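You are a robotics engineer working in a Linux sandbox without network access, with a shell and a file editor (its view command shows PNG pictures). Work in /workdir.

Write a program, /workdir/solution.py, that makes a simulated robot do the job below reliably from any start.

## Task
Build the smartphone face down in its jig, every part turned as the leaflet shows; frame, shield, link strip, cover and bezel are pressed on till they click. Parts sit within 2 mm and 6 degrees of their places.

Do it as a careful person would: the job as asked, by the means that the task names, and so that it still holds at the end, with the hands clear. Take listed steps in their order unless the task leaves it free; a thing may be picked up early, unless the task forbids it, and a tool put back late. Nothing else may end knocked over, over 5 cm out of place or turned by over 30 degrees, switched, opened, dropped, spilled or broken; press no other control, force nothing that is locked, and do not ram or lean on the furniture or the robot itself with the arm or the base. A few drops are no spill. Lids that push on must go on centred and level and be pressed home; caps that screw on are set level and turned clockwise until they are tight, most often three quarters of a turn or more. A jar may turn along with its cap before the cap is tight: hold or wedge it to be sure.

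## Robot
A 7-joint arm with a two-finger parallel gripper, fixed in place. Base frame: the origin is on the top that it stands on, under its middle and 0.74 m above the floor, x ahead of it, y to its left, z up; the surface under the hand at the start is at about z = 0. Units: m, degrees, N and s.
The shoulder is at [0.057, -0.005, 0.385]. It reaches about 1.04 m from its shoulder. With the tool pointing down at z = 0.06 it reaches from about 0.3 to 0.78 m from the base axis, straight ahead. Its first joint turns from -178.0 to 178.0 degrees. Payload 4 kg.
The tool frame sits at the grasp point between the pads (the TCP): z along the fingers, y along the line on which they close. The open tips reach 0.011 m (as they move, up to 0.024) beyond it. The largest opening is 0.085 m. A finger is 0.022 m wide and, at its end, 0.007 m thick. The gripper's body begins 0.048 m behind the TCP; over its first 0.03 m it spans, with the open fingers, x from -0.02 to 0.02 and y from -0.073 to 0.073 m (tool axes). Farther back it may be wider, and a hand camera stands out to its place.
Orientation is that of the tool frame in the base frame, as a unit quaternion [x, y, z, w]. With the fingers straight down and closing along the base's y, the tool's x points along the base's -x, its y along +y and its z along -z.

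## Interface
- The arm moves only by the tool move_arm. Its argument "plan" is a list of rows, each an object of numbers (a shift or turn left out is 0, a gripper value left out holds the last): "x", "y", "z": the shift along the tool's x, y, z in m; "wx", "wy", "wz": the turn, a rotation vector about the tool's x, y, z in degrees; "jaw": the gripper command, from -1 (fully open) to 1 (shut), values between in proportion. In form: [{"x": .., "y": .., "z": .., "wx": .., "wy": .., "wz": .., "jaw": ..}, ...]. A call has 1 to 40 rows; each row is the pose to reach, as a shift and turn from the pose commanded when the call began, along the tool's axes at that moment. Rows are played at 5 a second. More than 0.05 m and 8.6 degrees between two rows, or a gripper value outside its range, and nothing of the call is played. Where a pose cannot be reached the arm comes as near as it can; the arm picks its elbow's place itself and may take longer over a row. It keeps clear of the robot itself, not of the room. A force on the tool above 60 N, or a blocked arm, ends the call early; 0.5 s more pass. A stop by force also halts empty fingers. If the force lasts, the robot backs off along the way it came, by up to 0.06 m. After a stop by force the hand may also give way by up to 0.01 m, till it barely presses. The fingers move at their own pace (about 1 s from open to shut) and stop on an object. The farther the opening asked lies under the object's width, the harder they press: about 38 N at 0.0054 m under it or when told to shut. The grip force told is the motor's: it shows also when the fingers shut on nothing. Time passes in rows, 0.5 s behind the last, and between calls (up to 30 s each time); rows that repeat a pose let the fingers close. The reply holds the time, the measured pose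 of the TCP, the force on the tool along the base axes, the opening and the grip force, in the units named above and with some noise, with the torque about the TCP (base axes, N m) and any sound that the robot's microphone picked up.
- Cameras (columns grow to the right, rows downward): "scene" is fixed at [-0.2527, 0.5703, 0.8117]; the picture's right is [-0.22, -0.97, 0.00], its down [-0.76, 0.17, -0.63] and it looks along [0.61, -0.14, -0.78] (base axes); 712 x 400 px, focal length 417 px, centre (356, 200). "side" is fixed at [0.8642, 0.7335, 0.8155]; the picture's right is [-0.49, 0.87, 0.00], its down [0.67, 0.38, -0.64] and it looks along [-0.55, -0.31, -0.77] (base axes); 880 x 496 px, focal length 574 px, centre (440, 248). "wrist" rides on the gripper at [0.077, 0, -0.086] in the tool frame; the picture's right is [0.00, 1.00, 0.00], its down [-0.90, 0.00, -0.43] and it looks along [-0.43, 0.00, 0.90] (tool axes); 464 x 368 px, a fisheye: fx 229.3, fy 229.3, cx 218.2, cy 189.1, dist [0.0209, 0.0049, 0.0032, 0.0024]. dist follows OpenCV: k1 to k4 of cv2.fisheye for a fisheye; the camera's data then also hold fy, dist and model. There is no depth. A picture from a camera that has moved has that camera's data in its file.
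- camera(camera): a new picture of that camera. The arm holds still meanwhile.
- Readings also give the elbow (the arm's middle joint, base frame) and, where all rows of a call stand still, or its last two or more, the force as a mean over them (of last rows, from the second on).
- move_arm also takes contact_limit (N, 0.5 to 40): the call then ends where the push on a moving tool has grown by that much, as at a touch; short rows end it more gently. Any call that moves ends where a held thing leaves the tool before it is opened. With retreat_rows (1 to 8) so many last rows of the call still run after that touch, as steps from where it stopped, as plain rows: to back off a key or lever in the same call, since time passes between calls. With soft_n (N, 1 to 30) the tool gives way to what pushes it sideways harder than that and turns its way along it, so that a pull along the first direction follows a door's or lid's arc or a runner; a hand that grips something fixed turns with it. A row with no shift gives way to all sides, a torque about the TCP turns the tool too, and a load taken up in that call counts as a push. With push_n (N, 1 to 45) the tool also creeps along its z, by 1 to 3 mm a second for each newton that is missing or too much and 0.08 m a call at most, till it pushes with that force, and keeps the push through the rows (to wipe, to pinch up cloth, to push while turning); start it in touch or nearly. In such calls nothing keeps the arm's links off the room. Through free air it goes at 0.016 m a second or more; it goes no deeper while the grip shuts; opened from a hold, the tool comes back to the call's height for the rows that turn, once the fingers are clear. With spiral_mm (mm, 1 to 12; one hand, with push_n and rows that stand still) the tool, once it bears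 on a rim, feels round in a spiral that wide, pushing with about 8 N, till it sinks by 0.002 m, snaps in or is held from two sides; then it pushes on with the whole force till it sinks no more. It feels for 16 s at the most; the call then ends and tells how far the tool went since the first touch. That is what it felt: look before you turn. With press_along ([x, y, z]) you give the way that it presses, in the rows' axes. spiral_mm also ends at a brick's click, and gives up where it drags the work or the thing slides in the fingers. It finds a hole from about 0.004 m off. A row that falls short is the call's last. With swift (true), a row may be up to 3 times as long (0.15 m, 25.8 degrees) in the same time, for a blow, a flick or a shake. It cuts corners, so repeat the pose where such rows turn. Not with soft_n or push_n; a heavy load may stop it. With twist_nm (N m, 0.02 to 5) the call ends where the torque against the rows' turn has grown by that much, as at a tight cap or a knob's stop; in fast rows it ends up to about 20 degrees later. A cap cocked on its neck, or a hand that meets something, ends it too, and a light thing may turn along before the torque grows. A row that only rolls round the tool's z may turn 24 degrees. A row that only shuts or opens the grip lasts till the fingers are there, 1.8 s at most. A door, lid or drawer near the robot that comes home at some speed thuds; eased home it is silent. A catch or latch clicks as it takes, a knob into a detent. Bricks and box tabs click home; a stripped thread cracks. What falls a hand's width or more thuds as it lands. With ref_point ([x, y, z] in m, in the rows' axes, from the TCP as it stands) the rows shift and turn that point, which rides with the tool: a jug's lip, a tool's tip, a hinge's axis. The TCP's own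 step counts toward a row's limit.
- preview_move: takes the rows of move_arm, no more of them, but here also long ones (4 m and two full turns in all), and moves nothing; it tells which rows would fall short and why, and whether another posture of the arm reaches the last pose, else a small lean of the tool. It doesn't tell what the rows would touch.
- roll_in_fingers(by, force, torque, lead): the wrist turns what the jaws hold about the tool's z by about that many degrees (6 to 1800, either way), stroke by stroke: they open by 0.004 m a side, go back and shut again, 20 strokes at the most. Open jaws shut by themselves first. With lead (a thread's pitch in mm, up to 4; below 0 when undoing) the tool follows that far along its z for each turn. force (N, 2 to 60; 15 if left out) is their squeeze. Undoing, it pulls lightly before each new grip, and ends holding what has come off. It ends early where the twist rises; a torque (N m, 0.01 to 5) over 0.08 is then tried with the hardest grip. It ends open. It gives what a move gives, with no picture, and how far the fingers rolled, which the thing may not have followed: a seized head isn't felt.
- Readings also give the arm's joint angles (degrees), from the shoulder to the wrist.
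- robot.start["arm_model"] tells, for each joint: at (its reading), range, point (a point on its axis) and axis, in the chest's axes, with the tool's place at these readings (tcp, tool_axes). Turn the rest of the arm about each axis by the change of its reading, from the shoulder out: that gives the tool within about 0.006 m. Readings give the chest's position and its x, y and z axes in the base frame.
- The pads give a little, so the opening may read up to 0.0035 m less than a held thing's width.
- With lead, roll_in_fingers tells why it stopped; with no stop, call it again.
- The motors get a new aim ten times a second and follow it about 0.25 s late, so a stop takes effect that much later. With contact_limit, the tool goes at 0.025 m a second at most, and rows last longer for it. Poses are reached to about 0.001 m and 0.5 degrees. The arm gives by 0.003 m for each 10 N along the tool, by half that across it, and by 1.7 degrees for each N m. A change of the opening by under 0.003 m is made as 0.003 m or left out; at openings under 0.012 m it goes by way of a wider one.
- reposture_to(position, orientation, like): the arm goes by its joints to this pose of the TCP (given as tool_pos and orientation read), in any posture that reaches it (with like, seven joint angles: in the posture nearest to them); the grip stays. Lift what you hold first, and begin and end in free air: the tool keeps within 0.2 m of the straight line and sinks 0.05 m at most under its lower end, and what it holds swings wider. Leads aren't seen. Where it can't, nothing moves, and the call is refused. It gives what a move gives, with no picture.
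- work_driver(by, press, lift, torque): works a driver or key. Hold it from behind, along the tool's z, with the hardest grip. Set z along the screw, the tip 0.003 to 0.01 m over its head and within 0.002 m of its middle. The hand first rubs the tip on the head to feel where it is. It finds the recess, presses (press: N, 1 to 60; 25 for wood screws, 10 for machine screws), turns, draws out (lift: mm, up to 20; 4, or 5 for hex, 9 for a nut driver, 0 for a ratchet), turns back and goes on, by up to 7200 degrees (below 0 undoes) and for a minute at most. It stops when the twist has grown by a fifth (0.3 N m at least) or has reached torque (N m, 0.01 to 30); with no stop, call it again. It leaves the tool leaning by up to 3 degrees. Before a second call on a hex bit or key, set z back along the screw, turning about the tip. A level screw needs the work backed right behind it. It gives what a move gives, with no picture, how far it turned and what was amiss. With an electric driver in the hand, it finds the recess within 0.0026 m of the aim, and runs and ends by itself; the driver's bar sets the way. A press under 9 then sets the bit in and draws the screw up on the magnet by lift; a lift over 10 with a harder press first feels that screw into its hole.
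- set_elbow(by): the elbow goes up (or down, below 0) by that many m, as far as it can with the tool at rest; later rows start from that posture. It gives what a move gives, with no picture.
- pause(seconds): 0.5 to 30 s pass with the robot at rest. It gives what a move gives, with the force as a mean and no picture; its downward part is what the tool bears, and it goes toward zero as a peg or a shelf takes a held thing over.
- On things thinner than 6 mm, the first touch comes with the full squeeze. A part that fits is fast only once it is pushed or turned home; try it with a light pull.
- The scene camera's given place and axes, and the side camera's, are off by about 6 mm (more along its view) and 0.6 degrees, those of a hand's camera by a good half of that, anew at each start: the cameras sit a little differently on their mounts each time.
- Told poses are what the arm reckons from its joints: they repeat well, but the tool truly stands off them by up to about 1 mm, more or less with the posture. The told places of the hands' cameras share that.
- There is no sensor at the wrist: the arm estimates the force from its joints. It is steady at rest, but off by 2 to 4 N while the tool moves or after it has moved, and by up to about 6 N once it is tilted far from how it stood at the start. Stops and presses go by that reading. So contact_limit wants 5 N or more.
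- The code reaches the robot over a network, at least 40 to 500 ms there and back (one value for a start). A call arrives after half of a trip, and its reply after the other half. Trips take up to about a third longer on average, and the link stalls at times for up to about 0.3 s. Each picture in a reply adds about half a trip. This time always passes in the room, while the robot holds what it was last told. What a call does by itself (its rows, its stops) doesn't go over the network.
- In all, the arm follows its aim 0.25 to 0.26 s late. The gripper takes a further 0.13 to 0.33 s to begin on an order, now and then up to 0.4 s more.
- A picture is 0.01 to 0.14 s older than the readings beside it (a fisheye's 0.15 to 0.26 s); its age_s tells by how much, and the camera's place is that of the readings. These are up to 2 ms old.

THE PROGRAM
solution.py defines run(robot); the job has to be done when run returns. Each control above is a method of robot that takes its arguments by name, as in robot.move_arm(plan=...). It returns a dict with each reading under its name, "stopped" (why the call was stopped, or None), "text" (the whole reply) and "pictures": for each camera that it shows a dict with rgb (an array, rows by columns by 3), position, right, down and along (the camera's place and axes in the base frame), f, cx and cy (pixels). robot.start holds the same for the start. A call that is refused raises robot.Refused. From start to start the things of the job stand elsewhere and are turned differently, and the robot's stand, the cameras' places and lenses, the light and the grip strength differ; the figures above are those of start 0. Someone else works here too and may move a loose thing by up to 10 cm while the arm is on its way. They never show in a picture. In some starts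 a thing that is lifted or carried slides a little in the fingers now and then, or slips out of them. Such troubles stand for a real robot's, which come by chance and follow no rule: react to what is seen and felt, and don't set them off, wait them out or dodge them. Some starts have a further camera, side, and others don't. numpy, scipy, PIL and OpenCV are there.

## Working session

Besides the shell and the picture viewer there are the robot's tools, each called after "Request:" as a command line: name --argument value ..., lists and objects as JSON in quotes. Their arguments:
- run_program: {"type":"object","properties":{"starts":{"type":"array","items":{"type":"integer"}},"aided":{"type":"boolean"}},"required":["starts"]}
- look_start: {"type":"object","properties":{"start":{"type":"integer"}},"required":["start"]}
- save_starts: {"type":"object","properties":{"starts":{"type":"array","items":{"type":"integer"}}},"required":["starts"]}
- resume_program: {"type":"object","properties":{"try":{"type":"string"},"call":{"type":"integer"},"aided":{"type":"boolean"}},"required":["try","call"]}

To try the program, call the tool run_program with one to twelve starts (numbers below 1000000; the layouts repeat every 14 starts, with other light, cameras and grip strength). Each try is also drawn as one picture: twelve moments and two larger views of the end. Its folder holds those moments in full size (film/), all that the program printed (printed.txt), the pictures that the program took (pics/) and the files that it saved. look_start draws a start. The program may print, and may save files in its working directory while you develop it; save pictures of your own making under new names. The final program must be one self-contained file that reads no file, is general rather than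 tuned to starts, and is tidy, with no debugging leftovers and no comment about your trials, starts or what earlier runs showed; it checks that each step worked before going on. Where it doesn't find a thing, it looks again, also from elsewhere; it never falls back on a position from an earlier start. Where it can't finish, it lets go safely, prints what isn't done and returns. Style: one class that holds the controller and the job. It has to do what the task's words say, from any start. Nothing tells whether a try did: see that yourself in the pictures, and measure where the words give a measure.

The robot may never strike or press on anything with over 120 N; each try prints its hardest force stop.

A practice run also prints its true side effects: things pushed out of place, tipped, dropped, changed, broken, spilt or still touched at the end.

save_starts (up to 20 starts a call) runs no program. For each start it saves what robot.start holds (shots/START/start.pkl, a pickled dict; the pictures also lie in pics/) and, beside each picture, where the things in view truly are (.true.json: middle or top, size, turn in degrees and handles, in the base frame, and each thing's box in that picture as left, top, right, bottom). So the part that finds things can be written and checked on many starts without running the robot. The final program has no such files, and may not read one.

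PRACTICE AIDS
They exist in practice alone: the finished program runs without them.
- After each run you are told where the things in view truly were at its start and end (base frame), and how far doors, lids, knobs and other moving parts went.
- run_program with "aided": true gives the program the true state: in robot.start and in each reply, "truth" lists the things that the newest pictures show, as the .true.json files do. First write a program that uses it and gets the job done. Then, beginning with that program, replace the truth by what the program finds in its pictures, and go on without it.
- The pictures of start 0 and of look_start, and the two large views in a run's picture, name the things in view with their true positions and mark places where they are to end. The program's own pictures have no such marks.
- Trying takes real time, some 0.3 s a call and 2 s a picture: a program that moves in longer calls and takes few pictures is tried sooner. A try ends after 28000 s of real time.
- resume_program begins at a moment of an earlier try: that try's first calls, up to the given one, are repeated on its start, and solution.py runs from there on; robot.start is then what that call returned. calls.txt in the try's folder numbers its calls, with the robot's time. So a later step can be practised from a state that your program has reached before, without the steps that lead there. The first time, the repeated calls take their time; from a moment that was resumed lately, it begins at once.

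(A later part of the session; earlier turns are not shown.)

```bash
cd /workdir; for s in 12 6 11; do echo == $s; cut -c1-210 runs/014_start$s/log.txt | grep -v '20, 20, 12\|0.05, 0.05, 3'; cat runs/014_start$s/printed.txt; done
```

```text
== 12
[38 t61.4]   ! move_arm stopped in row 19: the force on the tool changed by as much as was asked; the commanded pose now lies on the row's line, as far along as the tool got ["stopped in row 19: the force on th
[52 t82.4]   refused reposture_to was refused: it found no way there; nothing moved [0.050812617784280596, 0.34550676468298597, 0.18246610156389112] [ 91.  26.   0. 123.  -0.  31. -61.]
[59 t105.8] ===== display
[70 t126.3] PLAN display [628.53, 308.24, 11.38] [177.7, -0.0, -0.0] {'cost': np.float64(0.0), 'width': np.float64(0.06), 'bite': np.float64(0.003), 'drop': np.int64(0), 'way': array([90. ,  0. ,  0. ,  0. , -2
[81 t144.7] at grip [-0.19, 0.32, -0.03] [0.1, 0.1, 0.0]
[82 t146.0] closed [-0.09, 0.32, -0.13] [0.1, 0.1, 0.0] 0.0598 11.6 [-1.04  0.93  1.12]
[82 t146.0]    grip [0.05, 0.0, 16.65] [-90.0, -0.0, -179.9]
[87 t153.3]   fit display [87] (0.4, 3, 0.3, 3, 0.5, 1) [488.53, 305.03, 49.28] [179.9, 0.1, 0.6] 0.75 
[87 t153.3]    grip [0.06, -0.4, 16.82] [-90.1, 0.0, -179.1] colour 0.8269001840150119
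[87 t153.3]   fit jig [87] (3, 3, 0.4, 0.1, 0.1, 1) [489.4, 305.13, 0.36] [-179.9, -0.0, -0.0] 0.98 
[90 t156.2]   fit display [90] (0.4, 3, 0.3, 3, 0.5, 1) [489.02, 305.17, 28.06] [179.9, 0.1, -0.8] 0.78 
[90 t156.2]    grip [0.18, -0.49, 16.75] [-90.0, -0.1, -179.8] colour 0.8220501280688186
[90 t156.2]   fit jig [90] (3, 3, 0.4, 0.1, 0.1, 1) [489.51, 305.15, 0.62] [-180.0, 0.0, -0.0] 0.95 
[93 t161.3] above 0.006000000000000002 [-0.03, -0.25, 6.94] [0.2, -0.2, -0.2]
[94 t165.0] down [-0.18, 0.09, -0.16] [0.2, -0.0, -0.0] [-0.33 -0.89  4.05]
[110 t187.8]   fit jig [103, 110] (3, 3, 0.4, 0.1, 0.1, 1) [489.33, 305.27, 0.32] [-179.9, 0.0, -0.0] 0.93 
[110 t187.8]   fit display [103, 110] (2, 2, 2, 5, 5, 5) [489.62, 305.21, 20.2] [-179.8, -0.3, -0.2] 0.77 
[110 t187.8] CHECK display [-0.31, 0.05, -0.13] [0.1, -0.3, -0.1] 0.7698888053156432 0.8986832264266453
[111 t189.5] ===== frame
[122 t210.1] PLAN frame [726.3, 363.02, 9.91] [128.8, -0.0, -0.0] {'cost': np.float64(3.0974), 'width': np.float64(0.06), 'bite': np.float64(0.0012), 'drop': np.float64(0.0006), 'way': array([ 90.    , -22.68  
[133 t229.5] at grip [0.26, 0.0, 0.17] [-0.0, -0.0, -0.1]
[134 t231.6] closed [-0.0, 0.05, -0.35] [-0.0, 0.2, -0.1] 0.0598 5.4 [-0.98  0.3   2.78]
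[134 t231.6]    grip [-30.46, -0.0, 11.63] [-90.0, 0.0, -159.8]
[140 t242.8]   fit frame [140] (0.4, 3, 0.3, 3, 0.5, 1) [489.33, 305.44, 48.58] [-179.5, -0.6, -0.4] 0.91 
[140 t242.8]    grip [-30.43, -0.6, 11.63] [-90.4, 0.2, -159.9] colour 0.8873644266107761
[140 t242.8]   fit jig [140] (3, 3, 0.4, 0.1, 0.1, 1) [489.4, 305.51, 0.48] [-180.0, 0.0, -0.0] 0.96 
[143 t245.8]   fit frame [143] (0.4, 3, 0.3, 3, 0.5, 1) [489.99, 305.56, 29.02] [180.0, -0.2, 0.0] 0.92 
[143 t245.8]    grip [-30.5, -0.59, 11.6] [-90.3, 0.1, -159.9] colour 0.8887457763294445
[143 t245.8]   fit jig [143] (3, 3, 0.4, 0.1, 0.1, 1) [489.37, 305.27, 0.57] [179.9, 0.0, -0.0] 0.96 
[147 t252.4] above 0.003455197787964579 [-0.62, -0.28, 5.07] [0.0, 0.1, 0.2]
[148 t255.1] down [-0.5, 0.14, 0.18] [-0.1, 0.1, 0.2] [0.91 0.59 0.76]
[165 t280.1]   fit jig [158, 165] (3, 3, 0.4, 0.1, 0.1, 1) [489.37, 305.16, 0.49] [-179.9, 0.0, -0.1] 0.94 
[165 t280.1]   fit frame [158, 165] (2, 2, 2, 5, 5, 5) [489.59, 305.08, 23.14] [179.5, -0.4, -1.0] 0.55 
[165 t280.1] CHECK frame [0.1, -0.02, -0.22] [-0.7, -0.1, -0.8] 0.5458048950828597 0.8519415680317074
[169 t294.6]   ! move_arm stopped in row 34: the force on the tool changed by as much as was asked; the commanded pose now lies on the row's line, as far along as the tool got ['heard: snap', "stopped in row 34
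[169 t294.6] pressed frame [-0.88, -0.78, 0.58] [0.2, 0.0, -0.2] [-1.5 -0.7  6.3]
[181 t313.6]   fit jig [174, 181] (3, 3, 0.4, 0.1, 0.1, 1) [489.14, 305.23, 0.4] [-179.9, 0.0, -0.1] 0.95 
[181 t313.6]   fit frame [174, 181] (2, 2, 2, 5, 5, 5) [489.03, 304.71, 21.97] [179.9, -0.2, -0.2] 0.8 
[181 t313.6] CHECK frame [0.42, 0.44, -1.31] [-0.2, 0.2, 0.0] 0.8021647939663084 0.8978464372804646
[182 t315.3] ===== motor
[192 t331.3] PLAN motor [202.69, 387.55, 11.14] [178.3, 0.0, -0.0] {'cost': np.float64(0.8), 'width': np.float64(0.0127), 'bite': np.float64(0.0012), 'drop': np.int64(0), 'way': array([90. ,  0. ,  0. ,  0. ,  
[203 t348.9] at grip [0.26, 0.22, 0.03] [-0.1, -0.1, 0.2]
[204 t350.2] closed [0.26, 0.22, -0.07] [-0.1, -0.1, 0.2] 0.0129 5.3 [-2.07 -0.42  0.09]
[204 t350.2]    grip [-0.22, 0.0, 26.67] [-90.0, -0.0, 179.9]
[209 t356.6]   fit motor [209] (0.4, 3, 0.3, 3, 0.5, 1) [468.78, 356.43, 47.95] [179.9, -0.0, -0.1] 0.65 
[209 t356.6]    grip [-0.65, -0.32, 26.65] [-89.9, 0.0, -179.9] colour 0.17027211132568915
[209 t356.6]   fit jig [209] (3, 3, 0.4, 0.1, 0.1, 1) [489.36, 304.12, 0.45] [-179.9, 0.0, -0.1] 0.84 
[209 t356.6]   fit frame [209] (0.5, 0.5, 0.2, 0.1, 0.1, 0.5) [489.22, 303.85, 22.0] [179.9, -0.1, -0.2] 0.78 
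[212 t359.6]   fit motor [212] (0.4, 3, 0.3, 3, 0.5, 1) [469.45, 356.36, 29.46] [179.9, 0.0, 0.1] 0.64 
[212 t359.6]    grip [-0.22, -0.35, 26.64] [-89.9, -0.0, -179.7] colour 0.2452919290537381
[212 t359.6]   fit jig [212] (3, 3, 0.4, 0.1, 0.1, 1) [489.47, 304.05, 0.4] [-180.0, 0.0, -0.1] 0.83 
[212 t359.6]   fit frame [212] (0.5, 0.5, 0.2, 0.1, 0.1, 0.5) [489.38, 303.99, 21.93] [180.0, -0.1, -0.2] 0.81 
[216 t366.2] above 0.001999999999999999 [-0.35, -0.06, 2.83] [0.2, 0.2, -0.1]
[217 t368.8] down [-0.66, -0.45, 0.43] [0.2, 0.2, -0.1] [-2.76  0.53  4.2 ]
[233 t390.6]   fit jig [226, 233] (3, 3, 0.4, 0.1, 0.1, 1) [489.23, 305.07, 0.35] [-179.9, 0.0, -0.1] 0.94 
[233 t390.6]   fit frame [226, 233] (0.5, 0.5, 0.2, 0.1, 0.1, 0.5) [489.55, 304.43, 21.91] [179.9, -0.1, -0.2] 0.88 
[233 t390.6]   fit motor [226, 233] (2, 2, 2, 5, 5, 5) [469.77, 356.18, 25.61] [-179.5, -0.6, -0.4] 0.98 
[233 t390.6] CHECK motor [-0.15, 0.36, 0.46] [0.6, -0.5, -0.2] 0.9758886779384602 0.8132886626898975
[234 t392.3] ===== charging board
[244 t409.1] PLAN charging board [196.8, 325.65, 11.69] [177.9, 0.0, -0.0] {'cost': np.float64(1.7), 'width': np.float64(0.0148), 'bite': np.float64(0.0012), 'drop': np.float64(0.0009), 'way': array([0. , 0. , 
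[252 t423.8] at grip [0.14, 0.05, 0.21] [-0.1, -0.1, 0.1]
[253 t425.1] closed [0.24, 0.05, 0.11] [-0.1, -0.1, 0.1] 0.0153 7.9 [-1.64  0.63 -0.69]
[253 t425.1]    grip [-0.19, 0.0, 25.26] [-180.0, -0.1, -180.0]
[259 t432.8]   fit charging board [259] (3, 0.4, 0.3, 0.5, 3, 1) [488.68, 356.53, 48.47] [-179.9, -1.3, -0.1] 0.57 
[259 t432.8]    grip [0.03, -0.08, 25.23] [179.8, 1.0, -180.0] colour 0.3410762335460752
[259 t432.8]   fit jig [259] (3, 3, 0.4, 0.1, 0.1, 1) [488.84, 305.44, 0.1] [-179.8, 0.0, -0.1] 0.91 
[259 t432.8]   fit frame [259] (0.5, 0.5, 0.2, 0.1, 0.1, 0.5) [489.03, 304.41, 21.66] [179.9, -0.1, -0.3] 0.8 
[262 t435.8]   fit charging board [262] (3, 0.4, 0.3, 0.5, 3, 1) [487.72, 356.34, 29.41] [-179.9, -3.4, -0.2] 0.56 
[262 t435.8]    grip [-0.54, -0.04, 25.18] [179.8, 4.4, -179.9] colour 0.35524584194374176
[262 t435.8]   fit jig [262] (3, 3, 0.4, 0.1, 0.1, 1) [488.74, 305.23, 0.17] [-179.8, 0.0, -0.1] 0.91 
[262 t435.8]   fit frame [262] (0.5, 0.5, 0.2, 0.1, 0.1, 0.5) [488.97, 304.18, 21.82] [180.0, -0.2, -0.3] 0.85 
[266 t442.4] above 0.0019999999999999983 [-0.1, 0.66, 3.17] [-0.5, -0.2, 0.2]
[267 t444.8] down [-0.6, -0.34, 2.46] [-0.3, -0.2, 0.2] [-1.61 -0.61  5.75]
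[283 t466.7]   fit jig [276, 283] (3, 3, 0.4, 0.1, 0.1, 1) [489.29, 305.37, 0.02] [-179.8, 0.0, -0.1] 0.95 
[283 t466.7]   fit frame [276, 283] (0.5, 0.5, 0.2, 0.1, 0.1, 0.5) [489.44, 304.43, 21.92] [179.9, -0.1, -0.4] 0.82 
[283 t466.7]   fit charging board [276, 283] (2, 2, 2, 5, 5, 5) [488.75, 356.33, 25.01] [179.3, 2.4, 3.3] 0.8 
[283 t466.7] CHECK charging board [-0.2, 0.18, -0.25] [-0.6, 2.6, 3.7] 0.8030258927390299 0.5655572606531692
== 6
[44 t74.3]   ! move_arm stopped in row 20: the force on the tool changed by as much as was asked; the commanded pose now lies on the row's line, as far along as the tool got ["stopped in row 20: the force on th
[60 t97.2]   refused reposture_to was refused: it found no way there; nothing moved [-0.0488363806573626, 0.34628295919179947, 0.18206594053420586] [107.  28.   0. 120.  -0.  32. -47.]
[67 t118.9] ===== display
[78 t136.3] PLAN display [450.68, 459.01, 6.02] [60.7, -0.1, -6.4] {'cost': np.float64(0.0), 'width': np.float64(0.06), 'bite': np.float64(0.003), 'drop': np.int64(0), 'way': array([90. ,  0. ,  0. ,  0. , -2.3
[86 t147.7] at grip [-0.1, 0.27, 0.49] [0.1, -0.0, 0.1]
[87 t148.9] closed [0.18, -0.1, 0.21] [-0.2, -0.2, -0.0] 0.06 8.9 [ 1.52  1.85 -0.58]
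[87 t148.9]    grip [-0.12, -0.0, 16.3] [-90.0, 0.0, 179.8]
[96 t162.9]   fit display [96] (0.4, 3, 0.3, 3, 0.5, 1) [390.58, 305.19, 50.21] [179.9, 0.2, 0.3] 0.77 
[96 t162.9]    grip [1.16, 0.56, 16.19] [-89.7, -0.1, -179.9] colour 0.8244766359754963
[96 t162.9]   fit jig [96] (3, 3, 0.4, 0.1, 0.1, 1) [390.19, 303.83, 0.06] [179.9, 0.0, -0.0] 1.0 
[99 t165.7]   fit display [99] (0.4, 3, 0.3, 3, 0.5, 1) [389.89, 303.51, 28.1] [179.9, -0.2, 0.2] 0.77 
[99 t165.7]    grip [1.16, 0.68, 16.2] [-89.8, -0.1, -179.6] colour 0.8285308352156181
[99 t165.7]   fit jig [99] (3, 3, 0.4, 0.1, 0.1, 1) [390.26, 303.8, -0.0] [179.9, 0.0, -0.0] 0.94 
[100 t167.4] above 0.006000000000000002 [0.07, 0.09, 7.1] [0.0, -0.2, 0.2]
[101 t171.1] down [-0.45, 0.01, -0.1] [0.0, -0.1, 0.3] [-1.21 -0.21  2.29]
[117 t193.1]   fit jig [110, 117] (3, 3, 0.4, 0.1, 0.1, 1) [390.16, 303.87, -0.1] [179.9, 0.0, 0.0] 0.93 
[117 t193.1]   fit display [110, 117] (2, 2, 2, 5, 5, 5) [390.31, 304.0, 19.91] [179.9, -0.5, -0.1] 0.76 
[117 t193.1] CHECK display [-0.16, -0.13, 0.02] [0.0, -0.5, -0.1] 0.7648435683252377 0.8838288167447681
[118 t194.6] ===== frame
[125 t207.4] PLAN frame [598.71, 302.4, 9.69] [90.3, 1.3, -0.4] {'cost': np.float64(1.3909), 'width': np.float64(0.06), 'bite': np.float64(0.0012), 'drop': np.float64(0.0005), 'way': array([90.  , 11.34,  0.  ,
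[132 t218.9] at grip [-0.51, -0.26, -0.32] [-0.1, 0.1, -0.1]
[133 t220.2] closed [0.18, 0.44, -0.22] [-0.1, 0.1, -0.1] 0.06 4.7 [ 0.61 -0.97  0.88]
[133 t220.2]    grip [11.13, -0.0, 18.55] [-90.0, 0.0, -179.9]
[142 t233.3]   fit frame [142] (0.4, 3, 0.3, 3, 0.5, 1) [390.31, 302.23, 49.18] [-179.9, -0.7, 0.4] 0.87 
[142 t233.3]    grip [9.38, 0.2, 18.54] [-89.9, -0.1, -179.5] colour 0.8313432297340027
[142 t233.3]   fit jig [142] (3, 3, 0.4, 0.1, 0.1, 1) [390.18, 303.91, 0.06] [179.9, 0.0, 0.0] 0.98 
[145 t236.1]   fit frame [145] (0.4, 3, 0.3, 3, 0.5, 1) [390.82, 304.05, 29.07] [-179.9, -0.7, -0.2] 0.9 
[145 t236.1]    grip [9.34, 0.41, 18.63] [-89.9, -0.1, -179.5] colour 0.85951565776233
[145 t236.1]   fit jig [145] (3, 3, 0.4, 0.1, 0.1, 1) [390.19, 303.83, 0.02] [179.9, 0.0, 0.0] 0.9 
[149 t242.3] above 0.0033648586071043443 [-0.3, 0.03, 4.27] [0.1, 0.1, 0.3]
[150 t245.0] down [-0.06, 0.01, -0.32] [0.1, 0.2, 0.2] [-0.69  0.06  2.23]
[166 t266.5]   fit jig [159, 166] (3, 3, 0.4, 0.1, 0.1, 1) [390.16, 303.97, -0.06] [179.9, 0.1, -0.0] 0.95 
[166 t266.5]   fit frame [159, 166] (2, 2, 2, 5, 5, 5) [390.65, 304.22, 22.9] [179.9, -0.4, -0.2] 0.84 
[166 t266.5] CHECK frame [-0.33, -0.14, -0.05] [-0.0, 0.1, -0.1] 0.8438627448306777 0.9130317661627633
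[170 t280.2]   ! move_arm stopped in row 34: the force on the tool changed by as much as was asked; the commanded pose now lies on the row's line, as far along as the tool got ['heard: snap', "stopped in row 34
[170 t280.2] pressed frame [0.11, -0.23, 0.73] [0.2, -0.1, -0.1] [-3.3 -0.1  3.7]
[182 t299.7]   fit jig [175, 182] (3, 3, 0.4, 0.1, 0.1, 1) [390.08, 303.95, -0.09] [179.9, 0.0, 0.0] 0.93 
[182 t299.7]   fit frame [175, 182] (2, 2, 2, 5, 5, 5) [390.24, 303.56, 21.93] [179.9, -0.4, -0.3] 0.74 
[182 t299.7] CHECK frame [0.0, 0.52, -1.0] [-0.0, 0.1, -0.2] 0.7384339320374231 0.8848432222904768
[183 t301.4] ===== motor
[194 t317.5] PLAN motor [103.01, 387.87, 11.16] [178.2, 0.0, -0.0] {'cost': np.float64(0.8), 'width': np.float64(0.0127), 'bite': np.float64(0.0012), 'drop': np.int64(0), 'way': array([90. ,  0. ,  0. ,  0. ,  
[205 t334.3] at grip [-0.09, -0.31, -0.24] [-0.1, -0.2, -0.1]
[206 t335.5] closed [0.01, -0.31, -0.44] [-0.1, -0.2, -0.1] 0.0128 5.4 [-0.03 -0.75 -1.38]
[206 t335.5]    grip [0.11, -0.0, 27.03] [-90.0, 0.0, 179.8]
[211 t342.1]   fit motor [211] (0.4, 3, 0.3, 3, 0.5, 1) [370.36, 355.69, 48.09] [179.6, -0.1, -0.5] 0.64 
[211 t342.1]    grip [0.11, 0.24, 27.01] [-89.8, -0.0, 179.6] colour 0.12563610949779253
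[211 t342.1]   fit jig [211] (3, 3, 0.4, 0.1, 0.1, 1) [390.0, 302.84, -0.02] [179.9, 0.1, 0.0] 0.86 
[211 t342.1]   fit frame [211] (0.5, 0.5, 0.2, 0.1, 0.1, 0.5) [389.93, 302.82, 21.95] [179.9, -0.4, -0.3] 0.74 
[214 t344.9]   fit motor [214] (0.4, 3, 0.3, 3, 0.5, 1) [369.97, 355.22, 29.4] [179.8, -0.2, -0.2] 0.64 
[214 t344.9]    grip [-0.12, 0.28, 27.0] [-89.6, -0.0, 179.9] colour 0.1318209090365653
[214 t344.9]   fit jig [214] (3, 3, 0.4, 0.1, 0.1, 1) [390.09, 302.58, 0.06] [179.8, 0.1, -0.0] 0.83 
[214 t344.9]   fit frame [214] (0.5, 0.5, 0.2, 0.1, 0.1, 0.5) [390.06, 302.66, 22.01] [179.9, -0.3, -0.3] 0.73 
[218 t351.2] above 0.002000000000000009 [0.19, -0.37, 2.81] [-0.1, 0.1, 0.1]
[219 t353.6] down [-0.03, -0.56, 0.01] [-0.1, 0.1, 0.1] [0.27 0.89 5.1 ]
[243 t431.1]   fit jig [228, 243] (3, 3, 0.4, 0.1, 0.1, 1) [390.01, 304.0, -0.37] [179.9, 0.1, -0.0] 0.92 
[243 t431.1]   fit frame [228, 243] (0.5, 0.5, 0.2, 0.1, 0.1, 0.5) [390.27, 303.28, 21.39] [179.7, -0.3, -0.4] 0.73 
[243 t431.1]   fit motor [228, 243] (2, 2, 2, 5, 5, 5) [371.1, 354.5, 23.6] [179.2, 1.0, 2.3] 0.67 
[243 t431.1] CHECK motor [-0.57, 0.96, -1.28] [-0.5, 1.3, 2.7] 0.6673093550934069 0.6358757249226971
[244 t432.6] ===== charging board
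[257 t461.3] PLAN charging board [81.36, 327.75, 11.23] [176.9, -0.0, 0.0] {'cost': np.float64(1.7), 'width': np.float64(0.0148), 'bite': np.float64(0.0012), 'drop': np.float64(0.0009), 'way': array([0. , 0. , 
[266 t476.5] at grip [-0.09, -0.13, -0.02] [0.2, -0.2, -0.0]
[267 t477.6] closed [-0.19, -0.13, -0.02] [0.2, 0.2, 0.4] 0.0152 7.2 [ 0.08  0.96 -0.89]
[267 t477.6]    grip [0.1, 0.0, 25.39] [180.0, 0.2, -180.0]
[273 t485.1]   fit charging board [273] (3, 0.4, 0.3, 0.5, 3, 1) [389.98, 355.28, 48.43] [179.9, 1.0, -0.6] 0.59 
[273 t485.1]    grip [0.18, 0.48, 25.36] [179.8, -1.0, 180.0] colour 0.373776698026065
[273 t485.1]   fit jig [273] (3, 3, 0.4, 0.1, 0.1, 1) [389.21, 304.07, 0.07] [179.9, 0.1, -0.0] 0.89 
[273 t485.1]   fit frame [273] (0.5, 0.5, 0.2, 0.1, 0.1, 0.5) [389.03, 303.14, 21.93] [179.8, -0.3, -0.4] 0.83 
[276 t487.9]   fit charging board [276] (3, 0.4, 0.3, 0.5, 3, 1) [388.14, 355.3, 29.94] [179.9, 0.7, -0.5] 0.62 
[276 t487.9]    grip [0.2, 0.8, 25.36] [179.8, -2.0, 179.9] colour 0.368088744447715
[276 t487.9]   fit jig [276] (3, 3, 0.4, 0.1, 0.1, 1) [389.09, 303.91, 0.35] [179.9, 0.1, 0.0] 0.81 
[276 t487.9]   fit frame [276] (0.5, 0.5, 0.2, 0.1, 0.1, 0.5) [389.0, 303.03, 22.34] [179.6, -0.3, -0.3] 0.86 
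[280 t494.1] above 0.0020000000000000226 [0.82, 0.35, 2.59] [0.1, 0.2, 0.2]
[281 t496.4] down [0.27, -0.24, 0.89] [0.2, 0.3, 0.2] [-1.49 -0.5   4.59]
[297 t517.8]   fit jig [290, 297] (3, 3, 0.4, 0.1, 0.1, 1) [390.2, 303.94, -0.02] [179.9, 0.1, 0.0] 0.94 
[297 t517.8]   fit frame [290, 297] (0.5, 0.5, 0.2, 0.1, 0.1, 0.5) [389.8, 303.03, 22.15] [179.8, -0.3, -0.4] 0.82 
[297 t517.8]   fit charging board [290, 297] (2, 2, 2, 5, 5, 5) [389.02, 355.33, 25.36] [179.8, 1.4, 0.6] 0.82 
[297 t517.8] CHECK charging board [-0.02, -0.22, -0.16] [0.0, 1.7, 1.0] 0.824495779575904 0.6032015415972632
== 11
[41 t67.9]   ! move_arm stopped in row 20: the force on the tool changed by as much as was asked; the commanded pose now lies on the row's line, as far along as the tool got ["stopped in row 20: the force on th
[64 t111.9] ===== display
[83 t186.8] PLAN display [556.14, -191.96, 10.22] [-11.1, -0.0, -0.0] {'cost': np.float64(0.9044), 'width': np.float64(0.06), 'bite': np.float64(0.0019), 'drop': np.int64(0), 'way': array([ 90.    , -11.34  ,  
[94 t207.7] at grip [0.41, 0.05, -0.78] [-0.1, 0.0, -0.1]
[95 t208.9] closed [1.12, 0.29, -2.79] [-0.2, -0.1, -0.6] 0.0584 2.9 [-1.97 -1.09  6.44]
[95 t208.9]    grip [-17.48, -0.0, 19.54] [-90.0, 0.0, -170.1]
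Traceback (most recent call last):
  File "solution.py", line 1095, in run
    b.log('=====',n); b.install(n); b.command('pause',seconds=.5); b.checkpoint(n)
                      ~~~~~~~~~^^^
  File "solution.py", line 1027, in install
    self.take(name, plan, views)
    ~~~~~~~~~^^^^^^^^^^^^^^^^^^^
  File "solution.py", line 931, in take
    self.glide(self.shifted(self.aim, (0, 0, .008)), step=.003)
    ~~~~~~~~~~^^^^^^^^^^^^^^^^^^^^^^^^^^^^^^^^^^^^^^^^^^^^^^^^^
  File "solution.py", line 563, in glide
    self.follow([self.aim @ self.pose(shift * share, turn * share) for share in shares], **options)
    ~~~~~~~~~~~^^^^^^^^^^^^^^^^^^^^^^^^^^^^^^^^^^^^^^^^^^^^^^^^^^^^^^^^^^^^^^^^^^^^^^^^^^^^^^^^^^^^
  File "solution.py", line 554, in follow
    self.command('move_arm', plan=rows, **options)
    ~~~~~~~~~~~~^^^^^^^^^^^^^^^^^^^^^^^^^^^^^^^^^^
  File "solution.py", line 1054, in command
    try: super().command(control, **k)
         ~~~~~~~~~~~~~~~^^^^^^^^^^^^^^
  File "solution.py", line 548, in command
    raise Trouble(f'the {name} slipped out of the fingers')
<run_path>.Trouble: the display slipped out of the fingers
```

```bash
cd /workdir; sed -n '/^222 /,/^247 /p' runs/014_start6/trace.txt | cut -c1-230; echo; sed -n '/^64 /,/^96 /p' runs/014_start11/trace.txt | cut -c1-230
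```

```text
222 356.3 move_arm 1 {} [369.4, 355.6, 51.9] [-89.8, 0.1, -0.2] w 0.0163 0.0 F [-0.15, 1.06, 4.96] q [48.5, 52.2, -0.1, 101.5, -0.5, 26.5, 42.1] None []
223 357.6 move_arm 3 {} [370.0, 354.5, 59.1] [-89.9, 0.1, -0.2] w 0.0163 0.0 F [-1.4, 0.3, -0.8] q [48.4, 51.2, -0.1, 101.5, -0.4, 27.4, 42.0] None []
224 358.7 move_arm 2 {} [369.6, 354.9, 72.8] [-89.9, 0.1, -0.2] w 0.0163 0.0 F [-0.5, 1.7, -1.8] q [48.4, 49.6, -0.2, 101.6, -0.3, 28.9, 41.9] None []
225 360.7 move_arm 1 {} [369.5, 355.0, 72.7] [-89.8, 0.2, -0.3] w 0.0851 0.0 F [-0.41, 1.62, -1.79] q [48.4, 49.6, -0.2, 101.6, -0.3, 29.0, 41.9] None []
226 361.9 reposture_to 0 {} [369.9, 317.0, 74.5] [-89.8, 0.2, -0.3] w 0.0851 0.1 F [-0.9, 2.5, -0.5] q [44.6, 47.6, -0.9, 107.4, 0.7, 25.2, 44.3] None []
227 363.1 pause 0 {'seconds': 0.5} [369.9, 317.4, 74.3] [-89.8, 0.2, -0.3] w 0.0851 0.0 F [-0.83, 2.53, -0.56] q [44.8, 47.6, -0.8, 107.2, 0.7, 25.3, 44.2] None []
229 366.9 move_arm 11 {} [369.6, 317.3, 74.8] [56.1, -0.1, -0.1] w 0.0851 0.0 F [-0.9, -0.1, -0.6] q [84.1, 66.6, 64.7, 109.1, -73.5, 59.8, -108.8] None []
230 371.2 reposture_to 0 {} [267.4, 219.4, 81.8] [135.2, -5.5, 27.7] w 0.0851 0.0 F [-1.0, -0.1, 0.2] q [43.0, 51.5, 0.5, 106.8, -5.2, 49.8, -81.6] None []
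231 373.0 move_arm 5 {} [267.2, 219.5, 81.8] [-133.1, -27.5, -5.7] w 0.0851 0.0 F [-1.3, 0.8, -1.5] q [25.6, 55.4, -25.8, 106.2, 19.9, 52.1, -17.4] None []
232 375.1 reposture_to 0 {} [271.1, 211.5, 66.1] [-129.1, -29.5, -4.5] w 0.0851 0.0 F [-1.2, 1.7, -1.6] q [43.4, 54.5, -0.7, 105.0, -0.6, 50.4, 6.4] None []
233 380.5 reposture_to 0 {} [301.3, 240.6, 78.1] [-37.5, 2.3, -23.2] w 0.0851 0.1 F [-0.4, -0.2, -1.4] q [43.9, 51.6, -2.3, 103.2, 3.2, 48.6, 94.6] None []
234 382.0 move_arm 4 {} [302.1, 239.9, 78.0] [38.0, 23.0, -3.4] w 0.0851 0.1 F [-0.3, -0.5, -0.3] q [13.3, 67.7, -54.0, 102.0, 50.5, 67.5, 127.7] None []
235 385.0 reposture_to 0 {} [335.8, 281.2, 63.0] [55.2, 15.2, 1.1] w 0.0851 0.1 F [1.0, -2.0, -0.6] q [34.4, 54.4, -18.6, 100.3, 22.9, 44.8, 168.7] None []
236 389.3 reposture_to 0 {} [340.6, 302.9, 69.9] [-34.1, 1.9, -13.2] w 0.0851 0.1 F [-0.3, 0.6, 0.2] q [48.5, 51.7, 1.9, 99.0, -1.8, 42.7, 100.5] None []
237 391.2 move_arm 5 {} [341.1, 303.1, 69.7] [-125.0, -13.0, -1.6] w 0.0851 0.1 F [1.2, 1.3, 1.2] q [64.5, 54.3, 27.6, 99.9, -29.9, 47.3, 33.8] None []
238 393.6 reposture_to 0 {} [357.1, 331.2, 63.2] [-122.7, -8.6, -1.8] w 0.0851 0.0 F [-1.2, -0.2, -0.5] q [47.7, 52.5, -0.1, 97.3, -0.4, 38.9, 9.8] None []
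239 396.8 move_arm 9 {} [357.0, 331.6, 63.2] [58.1, 8.6, 1.5] w 0.0851 0.0 F [0.0, -0.7, -0.8] q [84.0, 71.3, 65.1, 98.8, -65.8, 68.9, -118.4] None []
240 412.1 reposture_to 0 {} [343.5, 284.5, 62.0] [54.9, 18.5, 0.1] w 0.0851 0.1 F [-0.9, -0.6, -1.0] q [35.4, 56.7, -18.3, 95.2, 22.3, 50.8, 169.2] None []
241 429.9 reposture_to 0 {} [389.1, 387.6, 74.6] [59.9, 0.1, -0.1] w 0.0851 0.1 F [0.1, -0.7, -1.2] q [51.4, 51.9, 2.9, 93.9, -4.0, 34.3, -166.4] None []
242 431.1 pause 0 {'seconds': 0.5} [388.9, 387.5, 74.4] [59.9, 0.1, -0.1] w 0.0851 0.1 F [0.18, -0.72, -1.12] q [51.4, 51.9, 2.9, 93.9, -4.0, 34.3, -166.4] None []
244 432.6 pause 0 {'seconds': 0.5} [388.9, 387.5, 74.4] [59.9, 0.1, -0.1] w 0.0851 0.1 F [0.18, -0.71, -1.12] q [51.4, 51.9, 2.9, 93.9, -4.0, 34.3, -166.4] None []
245 438.2 move_arm 17 {} [389.3, 388.0, 74.2] [25.7, 0.0, 0.0] w 0.0851 0.2 F [-0.3, 2.7, -1.0] q [16.7, 73.3, -64.6, 92.2, 72.7, 65.0, 104.5] None []
246 442.7 reposture_to 0 {} [243.1, 329.8, 65.0] [45.0, 20.7, -3.8] w 0.0851 0.1 F [0.6, 1.1, -1.1] q [57.3, 54.3, -3.6, 97.9, 1.8, 49.0, 164.2] None []
247 444.0 reposture_to 0 {} [221.9, 360.5, 61.5] [48.0, 15.4, -0.1] w 0.0851 0.0 F [-0.8, 0.5, 0.0] q [60.6, 52.6, -3.2, 100.9, -1.9, 41.5, 166.7] None []

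64 111.9 pause 0 {'seconds': 0.5} [206.6, 275.5, 181.5] [119.9, 0.2, -0.1] w 0.0853 0.1 F [-0.55, -1.05, 0.52] q [63.3, 23.5, 1.6, 129.2, -0.9, 27.3, -121.0] None []
65 113.8 move_arm 5 {} [207.0, 276.1, 182.2] [-159.9, -0.1, -0.1] w 0.0853 0.0 F [-0.4, -1.4, -1.0] q [43.1, 25.9, -24.0, 128.3, 20.9, 29.5, -63.3] None []
66 117.3 reposture_to 0 {} [540.5, -165.6, 75.4] [119.9, -0.2, -0.1] w 0.0853 0.1 F [-0.4, -1.9, 0.1] q [-19.5, 52.0, -0.4, 93.7, 0.2, 34.5, -41.0] None []
67 118.3 pause 0 {'seconds': 0.5} [540.6, -165.2, 75.4] [120.0, -0.1, -0.1] w 0.0853 0.1 F [-0.58, -1.77, 0.05] q [-19.4, 51.9, -0.4, 93.7, 0.3, 34.4, -41.0] None []
69 122.3 move_arm 11 {} [541.0, -165.4, 75.1] [-27.2, 0.1, 0.1] w 0.0853 0.1 F [-0.3, 0.4, -1.0] q [-50.3, 69.7, -58.9, 92.2, 67.7, 60.1, 122.6] None []
70 126.2 reposture_to 0 {} [439.0, -130.5, 76.4] [-108.7, -4.3, -20.5] w 0.0853 0.1 F [0.3, -1.7, -1.1] q [-17.4, 54.3, -1.4, 93.3, 5.5, 53.3, 82.8] None []
71 128.0 move_arm 5 {} [439.6, -130.7, 76.4] [160.0, -20.5, 4.5] w 0.0853 0.0 F [-1.2, -0.9, -0.4] q [3.8, 58.5, 34.1, 94.2, -28.1, 58.4, 22.3] None []
72 130.3 reposture_to 0 {} [437.9, -126.4, 65.0] [156.9, -22.6, 4.0] w 0.0853 0.1 F [-1.7, -0.9, -0.2] q [-17.0, 56.6, 0.6, 91.2, 1.5, 55.1, -6.0] None []
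73 135.5 reposture_to 0 {} [469.7, -137.8, 73.6] [65.9, 2.3, 17.5] w 0.0853 0.1 F [-0.9, -1.2, 0.0] q [-17.4, 55.1, 1.7, 89.8, -1.1, 52.8, -95.1] None []
74 137.2 move_arm 4 {} [470.2, -137.3, 73.6] [-11.1, 17.9, 1.7] w 0.0853 0.1 F [-0.3, -0.6, -1.5] q [11.4, 67.3, 54.7, 90.7, -49.4, 70.3, -133.5] None []
75 139.8 reposture_to 0 {} [509.9, -156.8, 61.3] [-26.2, 11.2, -1.0] w 0.0853 0.0 F [0.2, -0.2, 0.3] q [-8.4, 57.4, 19.1, 87.8, -21.1, 50.1, -170.0] None []
76 144.2 reposture_to 0 {} [520.4, -167.9, 67.6] [63.1, 1.6, 10.1] w 0.0853 0.0 F [-0.3, -0.7, -1.0] q [-20.8, 56.3, -1.5, 85.4, 2.1, 48.5, -98.7] None []
77 146.1 move_arm 5 {} [520.9, -167.4, 67.3] [154.7, -10.0, 1.4] w 0.0853 0.0 F [-1.7, -1.9, -0.6] q [-37.9, 61.9, -33.1, 84.7, 36.0, 55.3, -32.4] None []
78 148.6 reposture_to 0 {} [541.8, -180.5, 63.0] [152.5, -6.7, 1.4] w 0.0853 0.1 F [-0.5, -1.4, 0.6] q [-20.3, 57.1, 0.1, 83.7, 0.6, 46.2, -7.6] None []
79 151.8 move_arm 9 {} [541.2, -182.1, 63.4] [-28.2, 6.8, -1.0] w 0.0853 0.2 F [-1.1, -1.2, 0.0] q [-48.7, 73.2, -58.0, 82.4, 61.5, 67.4, 131.0] None []
80 167.8 reposture_to 0 {} [520.8, -157.0, 61.2] [-25.7, 12.7, -0.4] w 0.0853 0.1 F [-0.5, -1.4, -1.2] q [-8.5, 59.2, 19.8, 83.4, -21.8, 54.4, -169.6] None []
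81 185.7 reposture_to 0 {} [584.7, -209.1, 75.0] [-30.3, 0.1, -0.0] w 0.0853 0.1 F [0.2, -1.8, -0.2] q [-21.8, 56.8, 0.1, 80.5, -0.1, 42.8, 171.7] None []
82 186.8 pause 0 {'seconds': 0.5} [584.6, -209.2, 74.9] [-30.3, 0.1, -0.0] w 0.0853 0.0 F [0.11, -1.68, -0.29] q [-21.8, 56.8, 0.1, 80.5, -0.1, 42.8, 171.7] None []
84 188.7 move_arm 1 {} [584.6, -209.2, 74.9] [-29.8, 0.1, -0.0] w 0.068 0.1 F [0.04, -1.92, -0.34] q [-21.9, 56.8, 0.0, 80.5, 0.1, 42.8, 172.0] None []
85 193.4 move_arm 14 {} [583.8, -208.7, 74.7] [59.7, 0.2, -0.1] w 0.068 0.1 F [-0.9, -1.6, -0.9] q [8.2, 71.3, 62.0, 82.4, -65.6, 66.4, -55.9] None []
86 197.4 reposture_to 0 {} [493.9, -168.6, 77.8] [54.3, 2.5, 18.9] w 0.068 0.0 F [0.2, -0.2, -1.6] q [-22.7, 58.3, -0.1, 80.2, -2.1, 60.5, -102.2] None []
87 198.5 reposture_to 0 {} [504.9, -165.5, 77.0] [57.9, 4.8, 17.6] w 0.068 0.0 F [-0.7, -1.3, -0.9] q [-20.4, 58.7, -0.7, 79.0, 1.6, 60.5, -103.8] None []
88 199.6 reposture_to 0 {} [537.4, -170.9, 112.1] [63.1, 9.8, 12.0] w 0.068 0.0 F [-0.2, -2.0, -1.2] q [-14.3, 55.5, 2.3, 77.0, 6.0, 61.4, -105.6] None []
89 201.6 reposture_to 0 {} [553.5, -204.6, 66.3] [79.1, 10.0, -0.1] w 0.068 0.0 F [-1.5, -1.8, -0.8] q [-17.6, 54.8, -1.1, 89.9, 18.8, 35.7, -99.3] None []
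90 202.7 pause 0 {'seconds': 0.5} [553.6, -204.6, 66.2] [79.0, 10.0, -0.1] w 0.068 0.1 F [-1.52, -1.91, -0.7] q [-17.6, 54.8, -1.1, 89.8, 18.8, 35.7, -99.3] None []
92 204.1 move_arm 3 {} [553.4, -205.1, 37.3] [79.0, 10.0, -0.1] w 0.068 0.0 F [0.3, -1.3, -0.4] q [-17.0, 58.1, -0.1, 89.4, 18.8, 32.8, -99.8] None []
93 206.3 move_arm 8 {'contact_limit': 7} [554.2, -205.1, 30.7] [79.1, 9.9, 0.0] w 0.0685 0.3 F [-0.39, -1.32, 1.67] q [-16.9, 58.9, 0.0, 89.1, 18.7, 32.4, -99.8] None []
94 207.7 move_arm 4 {} [553.5, -205.2, 30.4] [79.1, 10.0, 0.1] w 0.0685 1.3 F [-0.28, -1.47, 3.5] q [-17.0, 58.9, 0.1, 89.1, 18.7, 32.4, -99.8] None []
95 208.9 move_arm 1 {} [553.2, -205.5, 32.5] [79.1, 9.9, 0.6] w 0.0584 2.9 F [-1.97, -1.09, 6.44] q [-17.1, 58.9, -0.2, 88.6, 18.5, 33.4, -99.5] None []
```

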